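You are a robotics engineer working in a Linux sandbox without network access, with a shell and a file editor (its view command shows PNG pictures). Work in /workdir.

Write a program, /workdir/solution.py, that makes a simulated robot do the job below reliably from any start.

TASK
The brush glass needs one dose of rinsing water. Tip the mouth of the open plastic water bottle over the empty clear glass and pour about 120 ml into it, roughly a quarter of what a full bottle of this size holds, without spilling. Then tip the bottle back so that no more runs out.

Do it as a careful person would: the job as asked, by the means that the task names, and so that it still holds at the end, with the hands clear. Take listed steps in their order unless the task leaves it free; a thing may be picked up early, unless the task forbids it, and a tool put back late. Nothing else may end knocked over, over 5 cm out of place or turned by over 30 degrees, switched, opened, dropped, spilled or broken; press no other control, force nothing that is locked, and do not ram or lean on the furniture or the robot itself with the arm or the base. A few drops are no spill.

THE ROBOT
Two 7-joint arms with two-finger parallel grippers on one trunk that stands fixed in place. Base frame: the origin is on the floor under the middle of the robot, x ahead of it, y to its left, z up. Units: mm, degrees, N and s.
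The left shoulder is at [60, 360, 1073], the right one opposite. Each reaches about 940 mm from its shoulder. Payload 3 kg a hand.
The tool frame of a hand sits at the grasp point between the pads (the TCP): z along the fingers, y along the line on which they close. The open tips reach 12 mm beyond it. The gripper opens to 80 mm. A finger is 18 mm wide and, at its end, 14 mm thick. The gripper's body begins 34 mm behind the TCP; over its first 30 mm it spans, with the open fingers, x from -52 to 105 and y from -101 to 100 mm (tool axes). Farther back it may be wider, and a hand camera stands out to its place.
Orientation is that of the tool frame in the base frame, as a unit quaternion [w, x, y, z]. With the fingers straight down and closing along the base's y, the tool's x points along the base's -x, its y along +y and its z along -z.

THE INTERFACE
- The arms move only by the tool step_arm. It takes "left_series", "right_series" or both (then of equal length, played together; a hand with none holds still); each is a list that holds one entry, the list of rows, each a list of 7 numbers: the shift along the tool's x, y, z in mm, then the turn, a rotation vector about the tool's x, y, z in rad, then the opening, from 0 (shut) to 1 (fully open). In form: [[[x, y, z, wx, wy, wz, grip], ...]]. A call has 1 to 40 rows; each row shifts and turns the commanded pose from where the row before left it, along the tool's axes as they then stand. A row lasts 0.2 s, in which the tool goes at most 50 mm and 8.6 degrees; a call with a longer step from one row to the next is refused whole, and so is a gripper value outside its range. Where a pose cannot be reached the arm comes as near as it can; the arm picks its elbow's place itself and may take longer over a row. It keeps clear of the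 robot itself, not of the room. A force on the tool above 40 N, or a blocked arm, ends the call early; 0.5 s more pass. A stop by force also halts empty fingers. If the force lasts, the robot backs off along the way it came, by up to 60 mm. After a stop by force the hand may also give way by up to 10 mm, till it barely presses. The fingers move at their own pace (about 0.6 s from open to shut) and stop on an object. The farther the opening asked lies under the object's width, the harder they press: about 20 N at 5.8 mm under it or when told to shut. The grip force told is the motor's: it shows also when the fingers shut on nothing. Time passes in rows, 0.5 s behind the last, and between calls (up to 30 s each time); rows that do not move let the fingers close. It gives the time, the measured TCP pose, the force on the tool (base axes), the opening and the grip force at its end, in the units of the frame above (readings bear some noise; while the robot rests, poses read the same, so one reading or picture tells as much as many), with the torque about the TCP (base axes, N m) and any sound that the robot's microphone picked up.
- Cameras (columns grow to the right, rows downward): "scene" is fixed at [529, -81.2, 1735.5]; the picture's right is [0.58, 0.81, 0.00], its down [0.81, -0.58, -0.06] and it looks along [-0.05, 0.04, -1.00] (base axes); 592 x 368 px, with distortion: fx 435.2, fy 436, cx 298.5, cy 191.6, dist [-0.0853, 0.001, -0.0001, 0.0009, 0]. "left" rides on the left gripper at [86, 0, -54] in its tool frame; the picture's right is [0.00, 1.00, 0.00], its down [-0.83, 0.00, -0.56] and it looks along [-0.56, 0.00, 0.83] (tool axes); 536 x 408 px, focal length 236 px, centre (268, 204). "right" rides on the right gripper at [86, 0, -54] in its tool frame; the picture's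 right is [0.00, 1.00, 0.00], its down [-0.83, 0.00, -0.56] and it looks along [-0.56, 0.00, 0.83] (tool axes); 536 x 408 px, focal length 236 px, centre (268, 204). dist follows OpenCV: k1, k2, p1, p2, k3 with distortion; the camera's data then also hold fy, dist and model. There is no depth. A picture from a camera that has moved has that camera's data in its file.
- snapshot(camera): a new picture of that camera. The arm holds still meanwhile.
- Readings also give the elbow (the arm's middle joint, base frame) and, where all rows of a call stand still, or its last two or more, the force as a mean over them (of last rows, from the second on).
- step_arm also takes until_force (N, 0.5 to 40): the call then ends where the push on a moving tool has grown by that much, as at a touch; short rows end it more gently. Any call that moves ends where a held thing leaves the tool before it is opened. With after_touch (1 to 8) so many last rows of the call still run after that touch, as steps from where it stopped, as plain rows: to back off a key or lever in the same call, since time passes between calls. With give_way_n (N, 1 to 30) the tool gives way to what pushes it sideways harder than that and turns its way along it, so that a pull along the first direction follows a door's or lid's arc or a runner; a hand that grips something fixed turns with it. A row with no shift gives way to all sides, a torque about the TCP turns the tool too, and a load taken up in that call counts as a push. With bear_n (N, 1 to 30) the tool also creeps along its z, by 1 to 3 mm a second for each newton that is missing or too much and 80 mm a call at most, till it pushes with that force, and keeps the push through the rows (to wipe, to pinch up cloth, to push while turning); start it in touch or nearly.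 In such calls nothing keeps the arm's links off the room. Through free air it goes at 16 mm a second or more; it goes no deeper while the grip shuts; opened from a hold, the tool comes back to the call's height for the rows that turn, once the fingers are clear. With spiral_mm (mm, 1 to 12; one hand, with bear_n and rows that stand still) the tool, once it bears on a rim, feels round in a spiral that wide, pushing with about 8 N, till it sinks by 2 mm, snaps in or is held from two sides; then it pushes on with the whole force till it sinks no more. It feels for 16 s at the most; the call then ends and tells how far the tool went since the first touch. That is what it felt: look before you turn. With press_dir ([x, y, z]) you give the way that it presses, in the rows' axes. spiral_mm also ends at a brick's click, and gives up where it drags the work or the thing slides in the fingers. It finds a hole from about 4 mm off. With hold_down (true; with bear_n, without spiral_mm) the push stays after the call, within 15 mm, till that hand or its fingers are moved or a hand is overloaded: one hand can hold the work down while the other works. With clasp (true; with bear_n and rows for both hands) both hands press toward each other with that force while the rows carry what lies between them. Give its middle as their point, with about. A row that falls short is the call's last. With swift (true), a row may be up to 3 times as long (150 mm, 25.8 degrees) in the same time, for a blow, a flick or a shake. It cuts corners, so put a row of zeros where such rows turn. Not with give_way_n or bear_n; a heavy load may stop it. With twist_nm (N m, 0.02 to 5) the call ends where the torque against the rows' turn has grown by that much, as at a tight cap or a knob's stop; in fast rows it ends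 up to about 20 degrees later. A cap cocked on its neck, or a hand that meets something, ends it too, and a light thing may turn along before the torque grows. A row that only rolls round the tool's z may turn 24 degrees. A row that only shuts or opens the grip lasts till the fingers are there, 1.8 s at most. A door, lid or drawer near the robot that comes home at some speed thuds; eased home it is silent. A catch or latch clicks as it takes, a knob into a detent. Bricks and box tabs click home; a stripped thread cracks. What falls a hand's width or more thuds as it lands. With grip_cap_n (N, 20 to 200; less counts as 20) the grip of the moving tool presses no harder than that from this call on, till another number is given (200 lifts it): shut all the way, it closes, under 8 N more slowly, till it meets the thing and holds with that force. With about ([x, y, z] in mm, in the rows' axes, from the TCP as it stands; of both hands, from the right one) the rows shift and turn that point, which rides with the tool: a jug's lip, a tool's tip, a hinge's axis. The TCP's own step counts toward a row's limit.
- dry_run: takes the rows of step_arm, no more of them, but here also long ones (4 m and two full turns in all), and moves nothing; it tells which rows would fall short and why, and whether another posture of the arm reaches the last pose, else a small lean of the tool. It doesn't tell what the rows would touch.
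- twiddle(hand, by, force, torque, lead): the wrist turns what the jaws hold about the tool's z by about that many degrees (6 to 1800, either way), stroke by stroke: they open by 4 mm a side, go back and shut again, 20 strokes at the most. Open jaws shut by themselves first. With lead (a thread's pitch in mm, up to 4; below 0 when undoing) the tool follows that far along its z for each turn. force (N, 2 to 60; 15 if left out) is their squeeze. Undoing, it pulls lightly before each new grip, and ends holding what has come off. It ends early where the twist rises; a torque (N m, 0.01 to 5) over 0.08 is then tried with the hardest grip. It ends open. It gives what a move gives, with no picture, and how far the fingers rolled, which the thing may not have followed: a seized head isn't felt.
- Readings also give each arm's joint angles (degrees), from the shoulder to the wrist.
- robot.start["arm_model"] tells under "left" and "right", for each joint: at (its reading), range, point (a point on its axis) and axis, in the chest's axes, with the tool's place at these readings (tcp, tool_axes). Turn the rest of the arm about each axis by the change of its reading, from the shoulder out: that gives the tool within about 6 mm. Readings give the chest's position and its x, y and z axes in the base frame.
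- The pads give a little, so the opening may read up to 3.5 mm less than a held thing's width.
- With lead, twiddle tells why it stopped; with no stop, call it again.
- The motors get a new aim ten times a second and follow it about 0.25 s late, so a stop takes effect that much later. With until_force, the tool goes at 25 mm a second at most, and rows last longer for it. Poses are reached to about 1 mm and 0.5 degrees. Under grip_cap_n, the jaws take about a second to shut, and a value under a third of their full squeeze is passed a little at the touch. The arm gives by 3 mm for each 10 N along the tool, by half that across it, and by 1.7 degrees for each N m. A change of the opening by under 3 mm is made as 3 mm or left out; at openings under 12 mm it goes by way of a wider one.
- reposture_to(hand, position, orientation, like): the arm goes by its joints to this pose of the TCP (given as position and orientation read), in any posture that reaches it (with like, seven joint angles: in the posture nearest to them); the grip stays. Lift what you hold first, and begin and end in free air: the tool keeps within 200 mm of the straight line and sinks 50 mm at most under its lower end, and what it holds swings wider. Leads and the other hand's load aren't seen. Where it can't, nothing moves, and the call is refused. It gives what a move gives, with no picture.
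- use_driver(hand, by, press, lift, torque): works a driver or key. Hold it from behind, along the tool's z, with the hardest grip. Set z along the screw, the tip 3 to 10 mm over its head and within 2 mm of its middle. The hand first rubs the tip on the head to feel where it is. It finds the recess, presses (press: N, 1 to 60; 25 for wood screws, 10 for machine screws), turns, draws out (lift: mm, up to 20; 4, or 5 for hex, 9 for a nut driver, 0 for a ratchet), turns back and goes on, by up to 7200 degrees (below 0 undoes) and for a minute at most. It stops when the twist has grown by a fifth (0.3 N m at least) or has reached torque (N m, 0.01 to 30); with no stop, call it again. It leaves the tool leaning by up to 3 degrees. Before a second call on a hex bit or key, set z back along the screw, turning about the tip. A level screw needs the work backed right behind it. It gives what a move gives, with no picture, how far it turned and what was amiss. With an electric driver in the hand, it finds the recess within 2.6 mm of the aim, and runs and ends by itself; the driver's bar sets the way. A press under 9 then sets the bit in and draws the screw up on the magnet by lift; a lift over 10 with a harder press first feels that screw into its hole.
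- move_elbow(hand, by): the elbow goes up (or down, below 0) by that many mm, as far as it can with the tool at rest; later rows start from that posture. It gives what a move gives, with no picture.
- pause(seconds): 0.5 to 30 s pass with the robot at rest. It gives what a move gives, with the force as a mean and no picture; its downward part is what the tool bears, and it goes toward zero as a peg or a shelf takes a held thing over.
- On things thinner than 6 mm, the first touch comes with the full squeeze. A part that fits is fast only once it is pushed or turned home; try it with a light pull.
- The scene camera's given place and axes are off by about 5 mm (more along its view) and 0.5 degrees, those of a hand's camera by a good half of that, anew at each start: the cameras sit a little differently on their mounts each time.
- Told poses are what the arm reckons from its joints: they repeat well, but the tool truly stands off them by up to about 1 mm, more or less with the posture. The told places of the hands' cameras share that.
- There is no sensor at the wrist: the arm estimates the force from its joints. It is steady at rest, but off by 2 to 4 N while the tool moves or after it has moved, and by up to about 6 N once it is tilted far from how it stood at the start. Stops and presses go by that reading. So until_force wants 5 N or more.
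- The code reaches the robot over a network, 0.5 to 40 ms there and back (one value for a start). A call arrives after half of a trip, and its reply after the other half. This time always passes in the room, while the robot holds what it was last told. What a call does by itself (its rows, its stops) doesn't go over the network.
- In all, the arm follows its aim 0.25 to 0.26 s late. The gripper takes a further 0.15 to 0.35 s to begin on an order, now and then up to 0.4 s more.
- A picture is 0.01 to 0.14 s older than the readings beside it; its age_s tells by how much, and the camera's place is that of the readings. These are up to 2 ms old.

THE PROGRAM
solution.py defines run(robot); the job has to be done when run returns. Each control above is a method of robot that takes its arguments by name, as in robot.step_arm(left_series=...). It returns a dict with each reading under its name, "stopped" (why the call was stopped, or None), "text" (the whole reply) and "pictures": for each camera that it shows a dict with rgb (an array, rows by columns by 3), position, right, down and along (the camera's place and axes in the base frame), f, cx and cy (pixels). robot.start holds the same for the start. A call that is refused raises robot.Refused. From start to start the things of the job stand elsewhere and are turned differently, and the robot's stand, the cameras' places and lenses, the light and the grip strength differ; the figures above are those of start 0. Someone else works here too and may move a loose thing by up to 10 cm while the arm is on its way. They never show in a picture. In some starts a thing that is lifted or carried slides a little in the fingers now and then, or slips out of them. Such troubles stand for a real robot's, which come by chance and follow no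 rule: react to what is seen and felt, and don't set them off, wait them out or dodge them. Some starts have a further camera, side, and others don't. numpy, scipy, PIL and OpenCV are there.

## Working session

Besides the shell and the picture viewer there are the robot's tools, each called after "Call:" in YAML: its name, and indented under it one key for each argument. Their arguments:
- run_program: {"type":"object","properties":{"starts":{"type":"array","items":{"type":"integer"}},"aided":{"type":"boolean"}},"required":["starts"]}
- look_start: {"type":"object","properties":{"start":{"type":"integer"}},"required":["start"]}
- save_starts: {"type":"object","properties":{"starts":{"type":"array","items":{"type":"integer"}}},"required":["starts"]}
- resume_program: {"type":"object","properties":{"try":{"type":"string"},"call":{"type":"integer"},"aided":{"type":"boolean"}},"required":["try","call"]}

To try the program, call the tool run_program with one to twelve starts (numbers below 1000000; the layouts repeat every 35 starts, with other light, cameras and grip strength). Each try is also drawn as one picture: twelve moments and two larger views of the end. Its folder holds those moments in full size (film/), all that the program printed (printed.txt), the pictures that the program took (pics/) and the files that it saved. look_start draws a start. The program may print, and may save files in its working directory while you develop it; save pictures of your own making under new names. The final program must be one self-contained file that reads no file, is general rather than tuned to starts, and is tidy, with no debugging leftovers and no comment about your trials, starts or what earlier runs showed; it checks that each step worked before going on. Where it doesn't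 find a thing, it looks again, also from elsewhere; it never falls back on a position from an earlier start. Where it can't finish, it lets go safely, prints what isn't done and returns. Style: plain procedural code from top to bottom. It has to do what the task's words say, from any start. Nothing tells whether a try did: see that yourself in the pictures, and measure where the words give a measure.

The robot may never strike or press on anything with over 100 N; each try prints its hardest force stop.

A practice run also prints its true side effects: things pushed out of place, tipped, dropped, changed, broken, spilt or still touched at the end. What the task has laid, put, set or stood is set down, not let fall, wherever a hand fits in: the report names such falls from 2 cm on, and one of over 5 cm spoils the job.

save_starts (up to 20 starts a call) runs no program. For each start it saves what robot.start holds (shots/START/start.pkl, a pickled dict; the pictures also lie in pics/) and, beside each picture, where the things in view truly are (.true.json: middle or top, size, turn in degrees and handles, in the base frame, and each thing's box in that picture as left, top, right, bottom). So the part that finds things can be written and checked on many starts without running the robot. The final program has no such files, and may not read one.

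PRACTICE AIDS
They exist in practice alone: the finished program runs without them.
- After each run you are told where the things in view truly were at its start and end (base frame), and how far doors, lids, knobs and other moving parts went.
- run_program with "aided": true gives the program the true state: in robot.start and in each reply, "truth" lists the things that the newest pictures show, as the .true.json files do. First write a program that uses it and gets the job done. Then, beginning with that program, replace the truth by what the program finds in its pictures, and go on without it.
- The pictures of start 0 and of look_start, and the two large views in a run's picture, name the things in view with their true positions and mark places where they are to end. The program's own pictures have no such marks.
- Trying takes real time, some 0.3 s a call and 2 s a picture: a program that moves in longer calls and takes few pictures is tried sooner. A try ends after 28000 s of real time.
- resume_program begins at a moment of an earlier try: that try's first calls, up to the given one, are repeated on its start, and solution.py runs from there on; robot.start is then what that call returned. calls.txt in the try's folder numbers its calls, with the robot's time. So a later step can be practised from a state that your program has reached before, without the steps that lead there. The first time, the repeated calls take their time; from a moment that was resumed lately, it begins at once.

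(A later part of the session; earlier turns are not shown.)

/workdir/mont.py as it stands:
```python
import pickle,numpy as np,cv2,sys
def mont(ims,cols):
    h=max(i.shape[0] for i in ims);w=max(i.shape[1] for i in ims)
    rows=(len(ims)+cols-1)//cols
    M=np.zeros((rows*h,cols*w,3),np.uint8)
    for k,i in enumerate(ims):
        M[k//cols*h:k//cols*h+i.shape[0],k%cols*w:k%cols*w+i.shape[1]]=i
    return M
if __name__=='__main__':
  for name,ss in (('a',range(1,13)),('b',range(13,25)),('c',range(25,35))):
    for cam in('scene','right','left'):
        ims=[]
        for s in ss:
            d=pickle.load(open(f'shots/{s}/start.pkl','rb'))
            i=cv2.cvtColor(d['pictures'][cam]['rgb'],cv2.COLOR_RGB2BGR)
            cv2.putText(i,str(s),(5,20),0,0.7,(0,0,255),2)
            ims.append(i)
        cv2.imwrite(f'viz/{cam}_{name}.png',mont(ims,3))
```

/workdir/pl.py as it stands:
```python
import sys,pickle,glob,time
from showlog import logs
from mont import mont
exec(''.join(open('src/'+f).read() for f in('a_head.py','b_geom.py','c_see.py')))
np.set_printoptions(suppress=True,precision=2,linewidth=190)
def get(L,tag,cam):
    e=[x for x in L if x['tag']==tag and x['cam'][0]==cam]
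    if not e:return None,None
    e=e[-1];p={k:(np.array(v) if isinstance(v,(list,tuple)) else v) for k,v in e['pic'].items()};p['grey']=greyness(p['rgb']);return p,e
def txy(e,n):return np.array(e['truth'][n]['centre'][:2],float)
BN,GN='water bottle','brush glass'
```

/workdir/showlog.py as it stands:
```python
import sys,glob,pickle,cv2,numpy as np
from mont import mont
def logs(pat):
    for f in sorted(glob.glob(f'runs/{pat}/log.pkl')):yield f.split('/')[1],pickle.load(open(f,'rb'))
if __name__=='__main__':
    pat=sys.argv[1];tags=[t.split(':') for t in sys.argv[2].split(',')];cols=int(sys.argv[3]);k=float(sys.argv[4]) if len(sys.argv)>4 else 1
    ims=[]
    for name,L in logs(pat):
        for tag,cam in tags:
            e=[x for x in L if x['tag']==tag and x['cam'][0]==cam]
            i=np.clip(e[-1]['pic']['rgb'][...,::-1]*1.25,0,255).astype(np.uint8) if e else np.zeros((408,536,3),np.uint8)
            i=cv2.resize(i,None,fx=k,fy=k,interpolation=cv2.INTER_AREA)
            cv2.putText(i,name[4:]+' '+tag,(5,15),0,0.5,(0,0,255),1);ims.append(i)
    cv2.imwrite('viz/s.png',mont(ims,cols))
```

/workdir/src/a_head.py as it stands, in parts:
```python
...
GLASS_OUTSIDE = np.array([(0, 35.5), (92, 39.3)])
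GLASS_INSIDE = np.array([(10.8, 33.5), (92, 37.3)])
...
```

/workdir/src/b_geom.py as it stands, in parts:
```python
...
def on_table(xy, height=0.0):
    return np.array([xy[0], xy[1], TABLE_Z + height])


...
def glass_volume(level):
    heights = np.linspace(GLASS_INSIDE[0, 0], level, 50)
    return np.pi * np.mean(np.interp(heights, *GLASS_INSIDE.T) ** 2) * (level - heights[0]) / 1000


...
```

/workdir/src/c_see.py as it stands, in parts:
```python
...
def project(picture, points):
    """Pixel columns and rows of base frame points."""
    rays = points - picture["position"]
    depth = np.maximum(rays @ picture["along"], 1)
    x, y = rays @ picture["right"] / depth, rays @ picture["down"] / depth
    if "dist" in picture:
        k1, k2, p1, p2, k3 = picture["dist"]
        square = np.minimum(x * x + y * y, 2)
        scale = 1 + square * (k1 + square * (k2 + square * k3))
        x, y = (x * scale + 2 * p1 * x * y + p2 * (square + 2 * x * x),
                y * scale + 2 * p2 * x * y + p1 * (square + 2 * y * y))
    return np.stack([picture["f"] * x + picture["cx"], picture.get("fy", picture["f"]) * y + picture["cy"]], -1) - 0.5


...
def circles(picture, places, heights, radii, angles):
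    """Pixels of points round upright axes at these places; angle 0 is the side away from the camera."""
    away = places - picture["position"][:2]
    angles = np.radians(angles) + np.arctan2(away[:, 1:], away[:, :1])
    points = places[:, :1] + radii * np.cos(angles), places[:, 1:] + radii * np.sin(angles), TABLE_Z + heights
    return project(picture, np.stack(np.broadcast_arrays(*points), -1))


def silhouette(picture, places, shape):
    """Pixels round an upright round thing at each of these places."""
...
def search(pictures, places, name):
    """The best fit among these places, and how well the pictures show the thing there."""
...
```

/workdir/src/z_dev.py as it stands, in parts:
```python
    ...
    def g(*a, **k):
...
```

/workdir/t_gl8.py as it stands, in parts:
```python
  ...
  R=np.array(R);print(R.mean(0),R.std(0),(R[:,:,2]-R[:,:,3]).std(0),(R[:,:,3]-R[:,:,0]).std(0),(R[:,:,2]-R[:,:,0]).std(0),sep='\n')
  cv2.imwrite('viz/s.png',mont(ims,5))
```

View /workdir/runs/008_start1001/film.png

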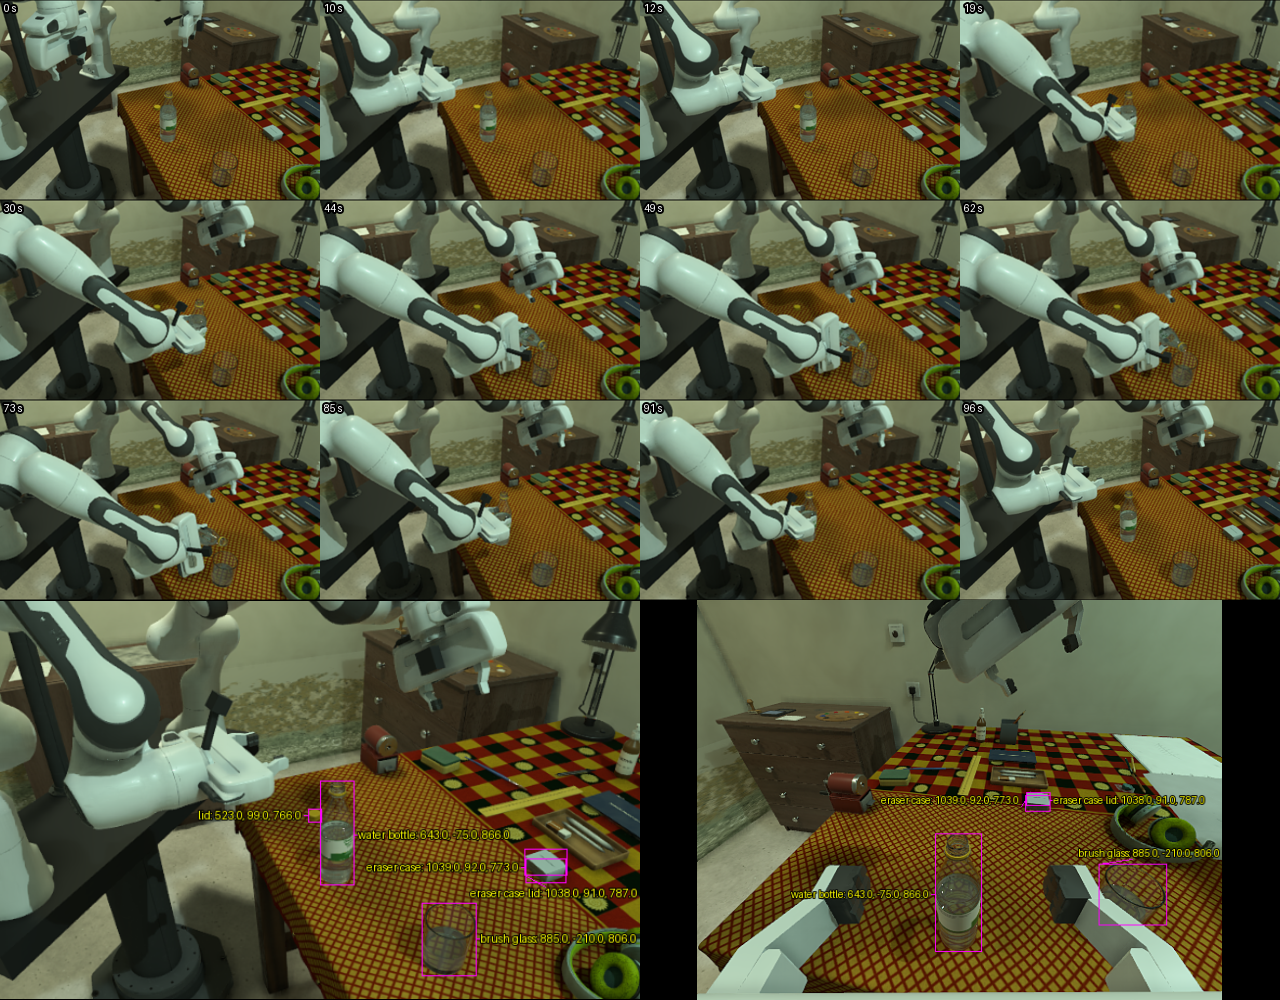

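```bash
cd /workdir && cut -c1-200 runs/008_start1001/log.txt; ls runs/008_start1001; du -sh runs/008_start1001
```

```text
   3.5 #2 search (array([637.7, -76.5]), np.float32(1.9386127)) bottle
   3.5 #2 search (array([ 880.3, -210.3]), np.float32(2.528525)) glass
   3.5 #2 survey None 
   3.5 #2 plan_grip {'yaw': np.float64(56.136656635587435), 'height': 118.0, 'posture': array([-44. , -12.7,  46.3, 149.9, 123.5,  74.7,  37.2])} 
  10.1 #3 search (array([639.2, -76. ]), np.float32(0.6247838)) bottle
  10.1 #3 plan_grip {'yaw': np.float64(56.11783417421189), 'height': 118.0, 'posture': array([-44. , -12.4,  46.3, 149.7, 123.5,  74.5,  37.1])} 
  11.8 #4 search (array([638.7, -76.5]), np.float32(0.61501557)) bottle
  11.8 #6 search (array([ 878.3, -207.3]), np.float32(2.1825223)) glass
  13.7 #7 search (array([637.7, -78.5]), np.float32(0.59654015)) bottle
  13.7 #9 search (array([ 881.2, -207.8]), np.float32(2.2885952)) glass
  15.7 #10 find_ring [84.   3.3 61.7] 
  17.1 #11 find_ring [83.6 -0.2  3. ] 
  19.1 #11 set_fingers None 0.0 None gap 59.5 force 33.3 at [639.6, -81.0, 878.3]
  19.1 #12 find_ring [82.8  0.6  5.4] 
  19.1 #12 bottle_level (np.float64(140.25), np.float32(0.27262586)) 
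  19.1 #12 gauge True slide 0.2 gap 59.5 tilt 0.0
  19.1 #12 take_bottle None 
  19.1 #12 plan_watch True 
  22.9 #13 find_ring [82.8  0.7  5.7] 
  22.9 #13 bottle_level (np.float64(140.25), np.float32(0.26918805)) 
  22.9 #13 gauge True slide 0.2 gap 59.4 tilt 0.0
  22.9 #14 search (array([ 884.8, -205.3]), np.float32(0.7875285)) glass
  24.2 #15 find_ring [82.8  0.6  5.6] 
  24.2 #15 bottle_level (np.float64(140.0), np.float32(0.2472095)) 
  24.2 #15 gauge True slide 0.2 gap 59.4 tilt 0.0
  24.2 #16 search (array([ 885.3, -205.3]), np.float32(0.7509959)) glass
  25.6 #17 find_ring [82.8  0.6  5.7] 
  25.6 #17 bottle_level (np.float64(140.25), np.float32(0.23678465)) 
  25.6 #17 gauge True slide 0.2 gap 59.4 tilt 0.0
  25.6 #18 search (array([ 884.8, -205.3]), np.float32(0.76315403)) glass
  26.9 #19 find_ring [82.8  0.6  5.8] 
  26.9 #19 bottle_level (np.float64(139.5), np.float32(0.27294362)) 
  26.9 #19 gauge True slide 0.2 gap 59.4 tilt 0.0
  26.9 #20 search (array([ 884.8, -205.3]), np.float32(0.731441)) glass
  28.9 #21 find_ring [78.8  0.2  7. ] 
  28.9 #21 bottle_level (np.float64(139.5), np.float32(0.27573448)) 
  28.9 #21 gauge True slide 4.2 gap 58.6 tilt 0.0
  28.9 #22 search (array([ 884.8, -205.3]), np.float32(0.7338517)) glass
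  29.8 #23 find_ring [78.8  0.2  7. ] 
  29.8 #23 bottle_level (np.float64(139.25), np.float32(0.27202123)) 
  29.8 #23 gauge True slide 4.2 gap 58.6 tilt 0.0
  31.6 #24 search (array([ 884.8, -201.3]), np.float32(1.0078331)) glass
  31.6 #24 bring_to_glass None 
  33.8 #25 find_ring [79.6  1.1  3.4] 
  33.8 #25 gauge True slide 3.4 gap 58.6 tilt 22.0
  36.0 #26 find_ring [79.1  0.4  5.7] 
  36.0 #26 gauge True slide 3.9 gap 58.6 tilt 44.0
  38.2 #27 find_ring [78.9  0.2  6.3] 
  38.2 #27 gauge True slide 4.1 gap 58.8 tilt 66.0
  38.2 #28 search (array([ 884.8, -204.3]), np.float32(0.88858527)) glass
  46.6 #29 search (array([ 885.3, -203.8]), np.float32(0.9062252)) glass
  46.6 #29 glass_level None 
  46.6 #29 measure 1 expected -2 tilt 77.26
  46.6 #30 find_ring [78.8  0.   7. ] 
  46.6 #30 gauge True slide 4.2 gap 58.6 tilt 77.3
  52.0 #31 search (array([ 885.3, -204.8]), np.float32(0.5755986)) glass
  52.0 #31 glass_level 20.55 
  52.0 #31 measure 34.84545790977509 expected 33 tilt 79.37
  52.0 #32 find_ring [78.9  0.   6.8] 
  52.0 #32 gauge True slide 4.1 gap 58.6 tilt 79.4
  57.0 #33 search (array([ 885.3, -203.8]), np.float32(0.555355)) glass
  57.0 #33 glass_level 27.8 
  57.0 #33 measure 61.37085007358036 expected 68 tilt 81.09
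  57.0 #34 find_ring [78.9  0.   6.8] 
  57.0 #34 gauge True slide 4.1 gap 58.6 tilt 81.1
  62.0 #35 search (array([ 884.8, -203.8]), np.float32(0.48025745)) glass
  62.0 #35 glass_level 36.8 
  62.0 #35 measure 95.03710447758057 expected 103 tilt 82.66
  62.0 #36 find_ring [79.   0.   6.8] 
  62.0 #36 gauge True slide 4.0 gap 58.6 tilt 82.7
  66.4 #37 search (array([ 885.3, -203.8]), np.float32(0.5077758)) glass
  66.4 #37 glass_level 41.55 
  66.4 #37 measure 113.13824100156515 expected 123 tilt 83.53
  66.4 #38 find_ring [78.9  0.   6.9] 
  66.4 #38 gauge True slide 4.1 gap 58.6 tilt 83.5
  70.4 #39 search (array([ 885.3, -204.8]), np.float32(0.4985597)) glass
  70.4 #39 glass_level 44.55 
  70.4 #39 measure 124.68992311080623 expected 128 tilt 83.77
  74.9 #40 search (array([ 884.8, -203.3]), np.float32(0.59471893)) glass
  74.9 #40 glass_level 43.55 
  74.9 #40 measure 120.82906142246365 expected 128 tilt 66.00
  74.9 #40 pour_dose None 
  81.4 #41 find_ring [76.7  0.2  7.3] 
  81.4 #41 gauge True slide 6.3 gap 58.6 tilt 0.0
  82.2 #42 find_ring [76.7  0.2  7.3] 
  82.2 #42 gauge True slide 6.3 gap 58.6 tilt 0.0
  83.0 #43 find_ring [76.7  0.2  7.3] 
  83.0 #43 gauge True slide 6.3 gap 58.6 tilt 0.0
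  84.2 #44 find_ring [76.7  0.2  7.3] 
  84.2 #44 gauge True slide 6.3 gap 58.6 tilt 0.0
  85.4 #45 find_ring [76.7  0.2  7.3] 
  85.4 #45 gauge True slide 6.3 gap 58.6 tilt 0.0
  86.6 #46 find_ring [76.7  0.3  7.2] 
  86.6 #46 gauge True slide 6.3 gap 58.6 tilt 0.0
  87.8 #46 carry_back None 
  90.8 #46 move False right stopped in row 9 (right hand): the force on the tool changed by as much as was asked; the commanded pose now lies on the row's line, as far along as the tool got gap 58.6 f
  90.8 #47 find_ring [76.9  0.4  6.6] 
  90.8 #47 gauge True slide 6.1 gap 58.6 tilt 0.1
  92.2 #47 set_fingers None 1.0 None gap 79.6 force 0.1 at [639.7, -80.9, 884.2]
  92.2 #47 set_down None 
  96.5 #47 withdraw True 
calls.txt
film
film.png
log.pkl
log.txt
pics
printed.txt
solution.py
55M	runs/008_start1001
```

Call:
run_program:
  starts: [2100,2101,2102,2103,2104,2105,2106,2107,2108,2109,2110,2111]

```text
start 2100: the program ran to its end; ended at 86 s after 82 calls; force stops 0; side effects: none; picture: runs/009_start2100/film.png
truly, at the start (base frame, mm): water bottle middle [510.0, -37.0, 866.0], turned 62.0 degrees; brush glass middle [683.0, -100.0, 806.0], turned -105.0 degrees; lid middle [523.0, 99.0, 766.0], turned -45.0 degrees; shavings tray middle [602.0, 388.0, 783.0], turned -45.0 degrees
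truly, at the end (base frame, mm): water bottle middle [511.0, -38.0, 866.0], turned 64.0 degrees; brush glass middle [683.0, -100.0, 806.0], turned -105.0 degrees; lid middle [523.0, 99.0, 766.0], turned -45.0 degrees
truly, parts that move: sharpener crank turns from 0 (shut) to 360 (open) degrees: 0 at the start, 0 to 0 on the way, 0 at the end
Poured about 114 ml and put the bottle down.

start 2101: the program ran to its end; ended at 94 s after 91 calls; force stops 0; side effects: none; picture: runs/009_start2101/film.png
truly, at the start (base frame, mm): water bottle middle [701.0, 39.0, 866.0], turned -66.0 degrees; brush glass middle [825.0, -124.0, 806.0], turned 78.0 degrees; shavings tray middle [602.0, 388.0, 783.0], turned -45.0 degrees; sharpener crank middle [539.0, 451.0, 811.0], turned to 0.0 degrees (shut 0.0, open 360.0); sponge middle [750.0, 467.0, 776.0]; lid middle [523.0, 99.0, 766.0], turned -45.0 degrees
truly, at the end (base frame, mm): water bottle middle [703.0, 40.0, 866.0], turned -73.0 degrees; brush glass middle [825.0, -124.0, 806.0], turned 78.0 degrees; lid middle [523.0, 99.0, 766.0], turned -45.0 degrees; eraser case lid middle [1038.0, 90.0, 787.0], turned to -0.0 degrees (shut 0.0, open 120.0)
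truly, parts that move: sharpener crank turns from 0 (shut) to 360 (open) degrees: 0 at the start, 0 to 0 on the way, 0 at the end; eraser case lid turns from 0 (shut) to 120 (open) degrees: -0 at the start, -0 to -0 on the way, -0 at the end; plain ear cup turns from 0 (shut) to 95 (open) degrees: 0 at the start, 0 to 0 on the way, 0 at the end
Poured about 122 ml and put the bottle down.

start 2102: the program ran to its end; ended at 92 s after 92 calls; force stops 0; side effects: none; picture: runs/009_start2102/film.png
truly, at the start (base frame, mm): water bottle middle [758.0, 129.0, 866.0], turned -162.0 degrees; brush glass middle [799.0, -33.0, 806.0], turned 165.0 degrees; sharpener crank middle [610.0, 521.0, 811.0], turned to 0.0 degrees (shut 0.0, open 360.0); shavings tray middle [672.0, 459.0, 783.0], turned -45.0 degrees; lid middle [594.0, 170.0, 766.0], turned -45.0 degrees
truly, at the end (base frame, mm): water bottle middle [759.0, 128.0, 866.0], turned -161.0 degrees; brush glass middle [799.0, -33.0, 806.0], turned 165.0 degrees; lid middle [594.0, 170.0, 766.0], turned -45.0 degrees
truly, parts that move: sharpener crank turns from 0 (shut) to 360 (open) degrees: 0 at the start, 0 to 0 on the way, 0 at the end; eraser case lid turns from 0 (shut) to 120 (open) degrees: -0 at the start, -0 to -0 on the way, -0 at the end
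Poured about 118 ml and put the bottle down.

start 2103: the program ran to its end; ended at 95 s after 96 calls; force stops 0; side effects: none; picture: runs/009_start2103/film.png
truly, at the start (base frame, mm): water bottle middle [808.0, -13.0, 866.0], turned -48.0 degrees; brush glass middle [816.0, -209.0, 806.0], turned 1.0 degrees; lid middle [559.0, 134.0, 766.0], turned -45.0 degrees; shavings tray middle [637.0, 423.0, 783.0], turned -45.0 degrees; sharpener crank middle [575.0, 486.0, 811.0], turned to 0.0 degrees (shut 0.0, open 360.0)
truly, at the end (base frame, mm): water bottle middle [808.0, -13.0, 866.0], turned -49.0 degrees; brush glass middle [816.0, -209.0, 806.0], turned 1.0 degrees; lid middle [559.0, 134.0, 766.0], turned -45.0 degrees
truly, parts that move: sharpener crank turns from 0 (shut) to 360 (open) degrees: 0 at the start, 0 to 0 on the way, 0 at the end; eraser case lid turns from 0 (shut) to 120 (open) degrees: -0 at the start, -0 to -0 on the way, -0 at the end; plain ear cup turns from 0 (shut) to 95 (open) degrees: 0 at the start, 0 to 0 on the way, 0 at the end; keyed ear cup turns from 0 (shut) to 95 (open) degrees: 0 at the start, 0 to 0 on the way, 0 at the end
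Poured about 125 ml and put the bottle down.

start 2104: the program ran to its end; ended at 113 s after 108 calls; force stops 0; side effects: none; picture: runs/009_start2104/film.png
truly, at the start (base frame, mm): water bottle middle [854.0, 38.0, 866.0], turned -114.0 degrees; brush glass middle [926.0, -185.0, 806.0], turned -176.0 degrees; lid middle [594.0, 170.0, 766.0], turned -45.0 degrees
truly, at the end (base frame, mm): water bottle middle [855.0, 38.0, 866.0], turned -114.0 degrees; brush glass middle [926.0, -185.0, 806.0], turned -176.0 degrees; lid middle [594.0, 170.0, 766.0], turned -45.0 degrees; eraser case lid middle [1108.0, 161.0, 787.0], turned to -0.0 degrees (shut 0.0, open 120.0)
truly, parts that move: eraser case lid turns from 0 (shut) to 120 (open) degrees: -0 at the start, -0 to -0 on the way, -0 at the end; plain ear cup turns from 0 (shut) to 95 (open) degrees: 0 at the start, 0 to 0 on the way, 0 at the end; keyed ear cup turns from 0 (shut) to 95 (open) degrees: 0 at the start, 0 to 0 on the way, 0 at the end
Stopped: the glass has been moved
Poured about 119 ml and put the bottle down.

start 2105: the program ran to its end; ended at 127 s after 121 calls; force stops 0; side effects: none; picture: runs/009_start2105/film.png
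truly, at the start (base frame, mm): water bottle middle [696.0, 124.0, 866.0], turned -28.0 degrees; brush glass middle [873.0, -36.0, 806.0], turned -117.0 degrees; sharpener crank middle [575.0, 486.0, 811.0], turned to 0.0 degrees (shut 0.0, open 360.0); shavings tray middle [637.0, 423.0, 783.0], turned -45.0 degrees; lid middle [559.0, 135.0, 766.0], turned -45.0 degrees
truly, at the end (base frame, mm): water bottle middle [696.0, 124.0, 866.0], turned -38.0 degrees; brush glass middle [873.0, -36.0, 806.0], turned -117.0 degrees; lid middle [559.0, 135.0, 766.0], turned -45.0 degrees
truly, parts that move: sharpener crank turns from 0 (shut) to 360 (open) degrees: 0 at the start, 0 to 0 on the way, 0 at the end; eraser case lid turns from 0 (shut) to 120 (open) degrees: -0 at the start, -0 to -0 on the way, -0 at the end; plain ear cup turns from 0 (shut) to 95 (open) degrees: 0 at the start, 0 to 0 on the way, 0 at the end
Stopped: the bottle has slid in the fingers
Poured about 124 ml and put the bottle down.

start 2106: the program ran to its end; ended at 107 s after 122 calls; force stops 0; side effects: none; picture: runs/009_start2106/film.png
truly, at the start (base frame, mm): water bottle middle [590.0, 253.0, 866.0], turned 123.0 degrees; brush glass middle [865.0, -190.0, 806.0], turned 75.0 degrees; lid middle [559.0, 135.0, 766.0], turned -45.0 degrees; sharpener crank middle [575.0, 486.0, 811.0], turned to 0.0 degrees (shut 0.0, open 360.0); shavings tray middle [637.0, 423.0, 783.0], turned -45.0 degrees
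truly, at the end (base frame, mm): water bottle middle [595.0, 253.0, 866.0], turned 127.0 degrees; brush glass middle [865.0, -190.0, 806.0], turned 75.0 degrees; lid middle [559.0, 135.0, 766.0], turned -45.0 degrees; shavings tray middle [637.0, 423.0, 783.0], turned -45.0 degrees
truly, parts that move: sharpener crank turns from 0 (shut) to 360 (open) degrees: 0 at the start, 0 to 0 on the way, 0 at the end; eraser case lid turns from 0 (shut) to 120 (open) degrees: -0 at the start, -0 to -0 on the way, -0 at the end; plain ear cup turns from 0 (shut) to 95 (open) degrees: 0 at the start, 0 to 0 on the way, 0 at the end
Poured about 117 ml and put the bottle down.

start 2107: the program ran to its end; ended at 83 s after 77 calls; force stops 0; side effects: none; picture: runs/009_start2107/film.png
truly, at the start (base frame, mm): water bottle middle [563.0, 34.0, 866.0], turned 148.0 degrees; brush glass middle [707.0, 4.0, 806.0], turned 134.0 degrees; lid middle [559.0, 134.0, 766.0], turned -45.0 degrees; sharpener crank middle [575.0, 486.0, 811.0], turned to 0.0 degrees (shut 0.0, open 360.0); shavings tray middle [637.0, 423.0, 783.0], turned -45.0 degrees
truly, at the end (base frame, mm): water bottle middle [563.0, 33.0, 866.0], turned 144.0 degrees; brush glass middle [707.0, 4.0, 806.0], turned 134.0 degrees; lid middle [559.0, 134.0, 766.0], turned -45.0 degrees; shavings tray middle [637.0, 423.0, 783.0], turned -45.0 degrees
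truly, parts that move: sharpener crank turns from 0 (shut) to 360 (open) degrees: 0 at the start, 0 to 0 on the way, 0 at the end
Poured about 113 ml and put the bottle down.

start 2108: the program ran to its end; ended at 93 s after 97 calls; force stops 0; side effects: none; picture: runs/009_start2108/film.png
truly, at the start (base frame, mm): water bottle middle [646.0, 248.0, 866.0], turned 135.0 degrees; brush glass middle [849.0, 27.0, 806.0], turned 14.0 degrees; sharpener crank middle [610.0, 522.0, 811.0], turned to 0.0 degrees (shut 0.0, open 360.0); shavings tray middle [672.0, 459.0, 783.0], turned -45.0 degrees; lid middle [594.0, 170.0, 766.0], turned -45.0 degrees
truly, at the end (base frame, mm): water bottle middle [648.0, 247.0, 866.0], turned 135.0 degrees; brush glass middle [849.0, 27.0, 806.0], turned 14.0 degrees; lid middle [594.0, 170.0, 766.0], turned -45.0 degrees
truly, parts that move: sharpener crank turns from 0 (shut) to 360 (open) degrees: 0 at the start, 0 to 0 on the way, 0 at the end; eraser case lid turns from 0 (shut) to 120 (open) degrees: -0 at the start, -0 to -0 on the way, -0 at the end
Poured about 118 ml and put the bottle down.

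start 2109: the program ran to its end; ended at 98 s after 101 calls; force stops 0; side effects: none; picture: runs/009_start2109/film.png
truly, at the start (base frame, mm): water bottle middle [614.0, 174.0, 866.0], turned 38.0 degrees; brush glass middle [684.0, -49.0, 806.0], turned 21.0 degrees; sharpener crank middle [575.0, 486.0, 811.0], turned to 0.0 degrees (shut 0.0, open 360.0); shavings tray middle [637.0, 423.0, 783.0], turned -45.0 degrees; lid middle [559.0, 135.0, 766.0], turned -45.0 degrees
truly, at the end (base frame, mm): water bottle middle [617.0, 178.0, 866.0], turned 48.0 degrees; brush glass middle [684.0, -49.0, 806.0], turned 21.0 degrees; lid middle [559.0, 135.0, 766.0], turned -45.0 degrees
truly, parts that move: sharpener crank turns from 0 (shut) to 360 (open) degrees: 0 at the start, 0 to 0 on the way, 0 at the end
Poured about 124 ml and put the bottle down.

start 2110: the program ran to its end; ended at 91 s after 91 calls; force stops 0; side effects: none; picture: runs/009_start2110/film.png
truly, at the start (base frame, mm): water bottle middle [682.0, 64.0, 866.0], turned 81.0 degrees; brush glass middle [799.0, -75.0, 806.0], turned -166.0 degrees; lid middle [629.0, 134.0, 766.0], turned -45.0 degrees
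truly, at the end (base frame, mm): water bottle middle [682.0, 64.0, 866.0], turned 80.0 degrees; brush glass middle [799.0, -75.0, 806.0], turned -166.0 degrees; lid middle [629.0, 134.0, 766.0], turned -45.0 degrees
truly, parts that move: sharpener crank turns from 0 (shut) to 360 (open) degrees: 0 at the start, 0 to 0 on the way, 0 at the end
Poured about 126 ml and put the bottle down.

start 2111: the program ran to its end; ended at 94 s after 91 calls; force stops 0; side effects: none; picture: runs/009_start2111/film.png
truly, at the start (base frame, mm): water bottle middle [730.0, 4.0, 866.0], turned 133.0 degrees; brush glass middle [909.0, -15.0, 806.0], turned 123.0 degrees; lid middle [594.0, 170.0, 766.0], turned -45.0 degrees; shavings tray middle [672.0, 459.0, 783.0], turned -45.0 degrees; sharpener crank middle [610.0, 521.0, 811.0], turned to 0.0 degrees (shut 0.0, open 360.0); sponge middle [820.0, 537.0, 776.0]
truly, at the end (base frame, mm): water bottle middle [729.0, 4.0, 866.0], turned 134.0 degrees; brush glass middle [909.0, -15.0, 806.0], turned 123.0 degrees; lid middle [594.0, 170.0, 766.0], turned -45.0 degrees; eraser case lid middle [1108.0, 161.0, 787.0], turned to -0.0 degrees (shut 0.0, open 120.0)
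truly, parts that move: sharpener crank turns from 0 (shut) to 360 (open) degrees: 0 at the start, 0 to 0 on the way, 0 at the end; eraser case lid turns from 0 (shut) to 120 (open) degrees: -0 at the start, -0 to -0 on the way, -0 at the end; plain ear cup turns from 0 (shut) to 95 (open) degrees: 0 at the start, 0 to 0 on the way, 0 at the end
Poured about 122 ml and put the bottle down.
```

```bash
cd /workdir && cat > rep.py <<'E'
import sys,glob,re,numpy as np
for d in sorted(glob.glob('runs/'+sys.argv[1])):
    L=open(d+'/log.txt').read().splitlines();ev=[];last=0
    for l in L:
        m=re.search(r'gauge (\w+) slide (\S+) gap (\S+) tilt (\S+)',l)
        if m:
            s=float(m[2])
            if m[1]=='False':ev.append('%s:noring(t%s,gap %s)'%(l.split()[0],m[4],m[3]))
            elif abs(s-last)>2.5:ev.append('%s:slide %.0f(t%.0f)'%(l.split()[0],s,float(m[4])));last=s
        if 'RAISES' in l:ev.append(l.split()[0]+':'+l.split()[1]+l[l.index('(')-1:][1:45])
        if re.search(r'(move|reposture) False',l) and 'as much as was asked' not in l:ev.append(l[:110])
    ms=[(round(float(m[1])),int(m[2])) for m in(re.search(r'measure (\S+) expected (\S+)',l) for l in L) if m]
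    lv=[(float(m[2]),float(m[1])) for m in(re.search(r'bottle_level \(np.float64\((\S+)\), np.float32\((\S+)\)\)',l) for l in L) if m]
    print(d[5:],'lev %.1f'%max(lv)[1] if lv else '',[m[0] for m in ms],'model',ms[-1][1] if ms else '',*ev)
E
python3 rep.py '00[89]*'; grep -v 'find_ring\|bottle_level' runs/009_start2104/log.txt | head -24 | cut -c1-150;  grep -v 'find_ring\|bottle_level' runs/009_start2105/log.txt | sed -n 10,36p | cut -c1-150
```

```text
008_start1001 lev 139.5 [1, 35, 61, 95, 113, 125, 121] model 128 28.9:slide 4(t0)
008_start1006 lev 141.0 [1, 26, 55, 77, 105, 115, 125, 126] model 154
009_start2100 lev 140.2 [1, 34, 70, 95, 121, 114] model 123
009_start2101 lev 139.8 [1, 32, 60, 93, 117, 125, 122] model 128 31.8:slide 6(t22)
009_start2102 lev 140.2 [4, 39, 79, 101, 120, 118] model 116
009_start2103 lev 139.5 [1, 39, 71, 99, 116, 127, 125] model 124
009_start2104 lev 139.8 [1, 38, 68, 101, 123, 119] model 118 14.1:take_bottle('the glass has been moved')
009_start2105 lev 139.5 [1, 27, 60, 97, 113, 131, 124] model 127 24.1:slide 23(t0) 24.1:bring_to_glass('the bottle has slid in the fingers') 53.3:slide -0(t0)
009_start2106 lev 139.8 [4, 39, 74, 93, 122, 117] model 124 84.3:slide 3(t0) 91.8:slide 6(t0)
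009_start2107 lev 139.5 [1, 39, 67, 101, 119, 113] model 118
009_start2108 lev 139.2 [1, 39, 73, 101, 120, 118] model 118
009_start2109 lev 140.2 [4, 37, 59, 95, 116, 131, 124] model 127 85.0:slide 6(t0)
009_start2110 lev 140.0 [6, 43, 78, 106, 117, 129, 126] model 116
009_start2111 lev 139.8 [1, 30, 59, 91, 112, 128, 122] model 132
   3.8 #2 search (array([847.7,  44. ]), np.float32(1.7329234)) bottle
   3.8 #2 search (array([ 925.3, -184.7]), np.float32(2.089217)) glass
   3.8 #2 survey None 
   3.8 #2 plan_grip {'yaw': np.float64(57.148831639226685), 'height': 118.0, 'posture': array([-18.2,  32.6,  39.5, 100.1, 114. ,  41.9,  33.5])} 
  10.2 #3 search (array([850.7,  39. ]), np.float32(0.59237903)) bottle
  10.2 #3 plan_grip {'yaw': np.float64(56.77238274986055), 'height': 118.0, 'posture': array([-18.5,  32.6,  39.5, 100. , 113.9,  41.9,  33.6])} 
  12.0 #4 search (array([851.2,  38.5]), np.float32(0.6002496)) bottle
  12.0 #6 search (array([ 926.9, -174.8]), np.float32(1.3740375)) glass
  14.1 #7 search (array([850.2,  34.5]), np.float32(0.6043417)) bottle
  14.1 #9 search (array([ 952.9, -312.6]), np.float32(1.0406861)) glass
  14.1 take_bottle RAISES Trouble('the glass has been moved')
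  17.3 #9 withdraw True 
  23.0 #12 search (array([848.4,  49.7]), np.float32(1.7413328)) bottle
  23.0 #12 search (array([ 926.3, -181.1]), np.float32(2.1882358)) glass
  23.0 #12 survey None 
  23.0 #12 plan_grip {'yaw': np.float64(57.45580915249836), 'height': 118.0, 'posture': array([-17.5,  33.1,  39.4,  99.3, 113.7,  41.6,  33.7])} 
  28.9 #13 search (array([850.9,  38.2]), np.float32(0.65773815)) bottle
  28.9 #13 plan_grip {'yaw': np.float64(56.72076359738095), 'height': 118.0, 'posture': array([-18.6,  32.6,  39.5, 100.1, 113.9,  41.9,  33.5])} 
  30.6 #14 search (array([850.4,  36.2]), np.float32(0.65097344)) bottle
  30.6 #16 search (array([ 927.6, -177.4]), np.float32(1.5216663)) glass
  32.4 #17 search (array([849.9,  34.2]), np.float32(0.6445262)) bottle
  32.4 #19 search (array([ 956.7, -312. ]), np.float32(0.8318211)) glass
  38.4 #21 set_fingers None 0.0 None gap 60.5 force 24.2 at [852.7, 34.1, 878.5]
  38.4 #22 gauge True slide 0.2 gap 60.5 tilt 0.0
  13.8 #9 search (array([875.2, -33.3]), np.float32(1.9684184)) glass
  19.2 #11 set_fingers None 0.0 None gap 60.1 force 36.1 at [693.9, 119.1, 878.4]
  19.2 #12 gauge True slide 0.0 gap 60.1 tilt 0.0
  19.2 #12 take_bottle None 
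  19.2 #12 plan_watch True 
  24.1 #13 gauge True slide 22.9 gap 58.2 tilt 0.0
  24.1 bring_to_glass RAISES Trouble('the bottle has slid in the fingers')
  24.1 #14 gauge True slide 22.9 gap 58.2 tilt 0.0
  24.1 #14 carry_back None 
  26.0 #14 move False right stopped in row 2 (right hand): the force on the tool changed by as much as was asked; the commanded pose now lies on the r
  26.0 #15 gauge True slide 22.8 gap 58.1 tilt 0.3
  27.9 #15 set_fingers None 1.0 None gap 80.0 force 0.0 at [693.2, 120.1, 903.9]
  27.9 #15 set_down None 
  31.8 #15 withdraw True 
  38.2 #18 search (array([691. , 128.3]), np.float32(1.8590915)) bottle
  38.2 #18 search (array([871. , -33.5]), np.float32(2.1870708)) glass
  38.2 #18 survey None 
  38.2 #18 plan_grip {'yaw': np.float64(67.73820973899049), 'height': 118.0, 'posture': array([-18.1,  18.4,  43.4, 119.7, 119.5,  51.2,  30.8])} 
  44.2 #19 search (array([694.5, 127.3]), np.float32(0.5696215)) bottle
  44.2 #19 plan_grip {'yaw': np.float64(67.5281619587548), 'height': 118.0, 'posture': array([-18.1,  18.7,  43.3, 119.3, 119.4,  50.9,  30.8])} 
  45.9 #20 search (array([695.5, 126.3]), np.float32(0.5892859)) bottle
  45.9 #22 search (array([870.9, -32.1]), np.float32(1.6100827)) glass
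  47.9 #23 search (array([693.5, 120.8]), np.float32(0.4850874)) bottle
  47.9 #25 search (array([874.7, -32.9]), np.float32(1.8732538)) glass
  53.3 #27 set_fingers None 0.0 None gap 59.1 force 36.0 at [693.4, 120.8, 877.8]
  53.3 #28 gauge True slide -0.5 gap 59.1 tilt 0.0
  53.3 #28 take_bottle None 
```

```bash
cd /workdir && cat > dose.py <<'E'
from pl import *
import re
ims=[]
for name,L in logs(sys.argv[1]):
    M=[e for e in L if e['tag'].endswith('measure')]
    if not M:continue
    e=M[-1];p=e['pic'];g=e['glass'];c=project(p,on_table(g,45)).astype(int);r=int(62*p['f']/np.linalg.norm(on_table(g,45)-p['position']))+4
    k=400/(2*r);i=cv2.resize(np.clip(p['rgb'][c[1]-r:c[1]+r,c[0]-r:c[0]+r,::-1]*1.5,0,255).astype(np.uint8),(400,400),interpolation=cv2.INTER_CUBIC)
    ls=np.arange(12,80,.1);vs=[glass_volume(l) for l in ls]
    for v,col in((90,(255,0,0)),(120,(0,255,0)),(150,(255,0,255))):
        l=np.interp(v,vs,ls)
        for q in circles(p,g[None],l,np.interp(l,*GLASS_INSIDE.T),np.linspace(-60,60,5))[0]:cv2.circle(i,tuple(((q-c+r+.5)*k).astype(int).tolist()),2,col,-1)
    for q in circles(p,g[None],91.5,38.3,np.arange(0,360,45))[0]:cv2.circle(i,tuple(((q-c+r+.5)*k).astype(int).tolist()),1,(255,255,255),-1)
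    cv2.putText(i,name[9:]+' '+open(f'runs/{name}/printed.txt').read().split('about')[-1][:7],(5,18),0,0.6,(255,255,255),2);ims.append(i)
cv2.imwrite('viz/s.png',mont(ims,4))
E
python3 dose.py '00[89]*'; python3 - <<'E'
import sys;sys.path.insert(0,'/workdir')
from pl import *
L=next(logs('009_start2104'))[1];ims=[]
for e in L[7:10]:
    p=e['pic'];i=p['rgb'][...,::-1].copy()
    for g,col in(([953,-312.],(0,0,255)),([926,-185.],(0,255,0))):cv2.polylines(i,[silhouette(p,np.array([g]),GLASS_OUTSIDE)[0].astype(np.int32)],True,col)
    ims.append(cv2.copyMakeBorder(i,0,408-i.shape[0],0,592-i.shape[1],0))
cv2.imwrite('viz/t.png',mont(ims,3))
E
```

```text
(no output)
```

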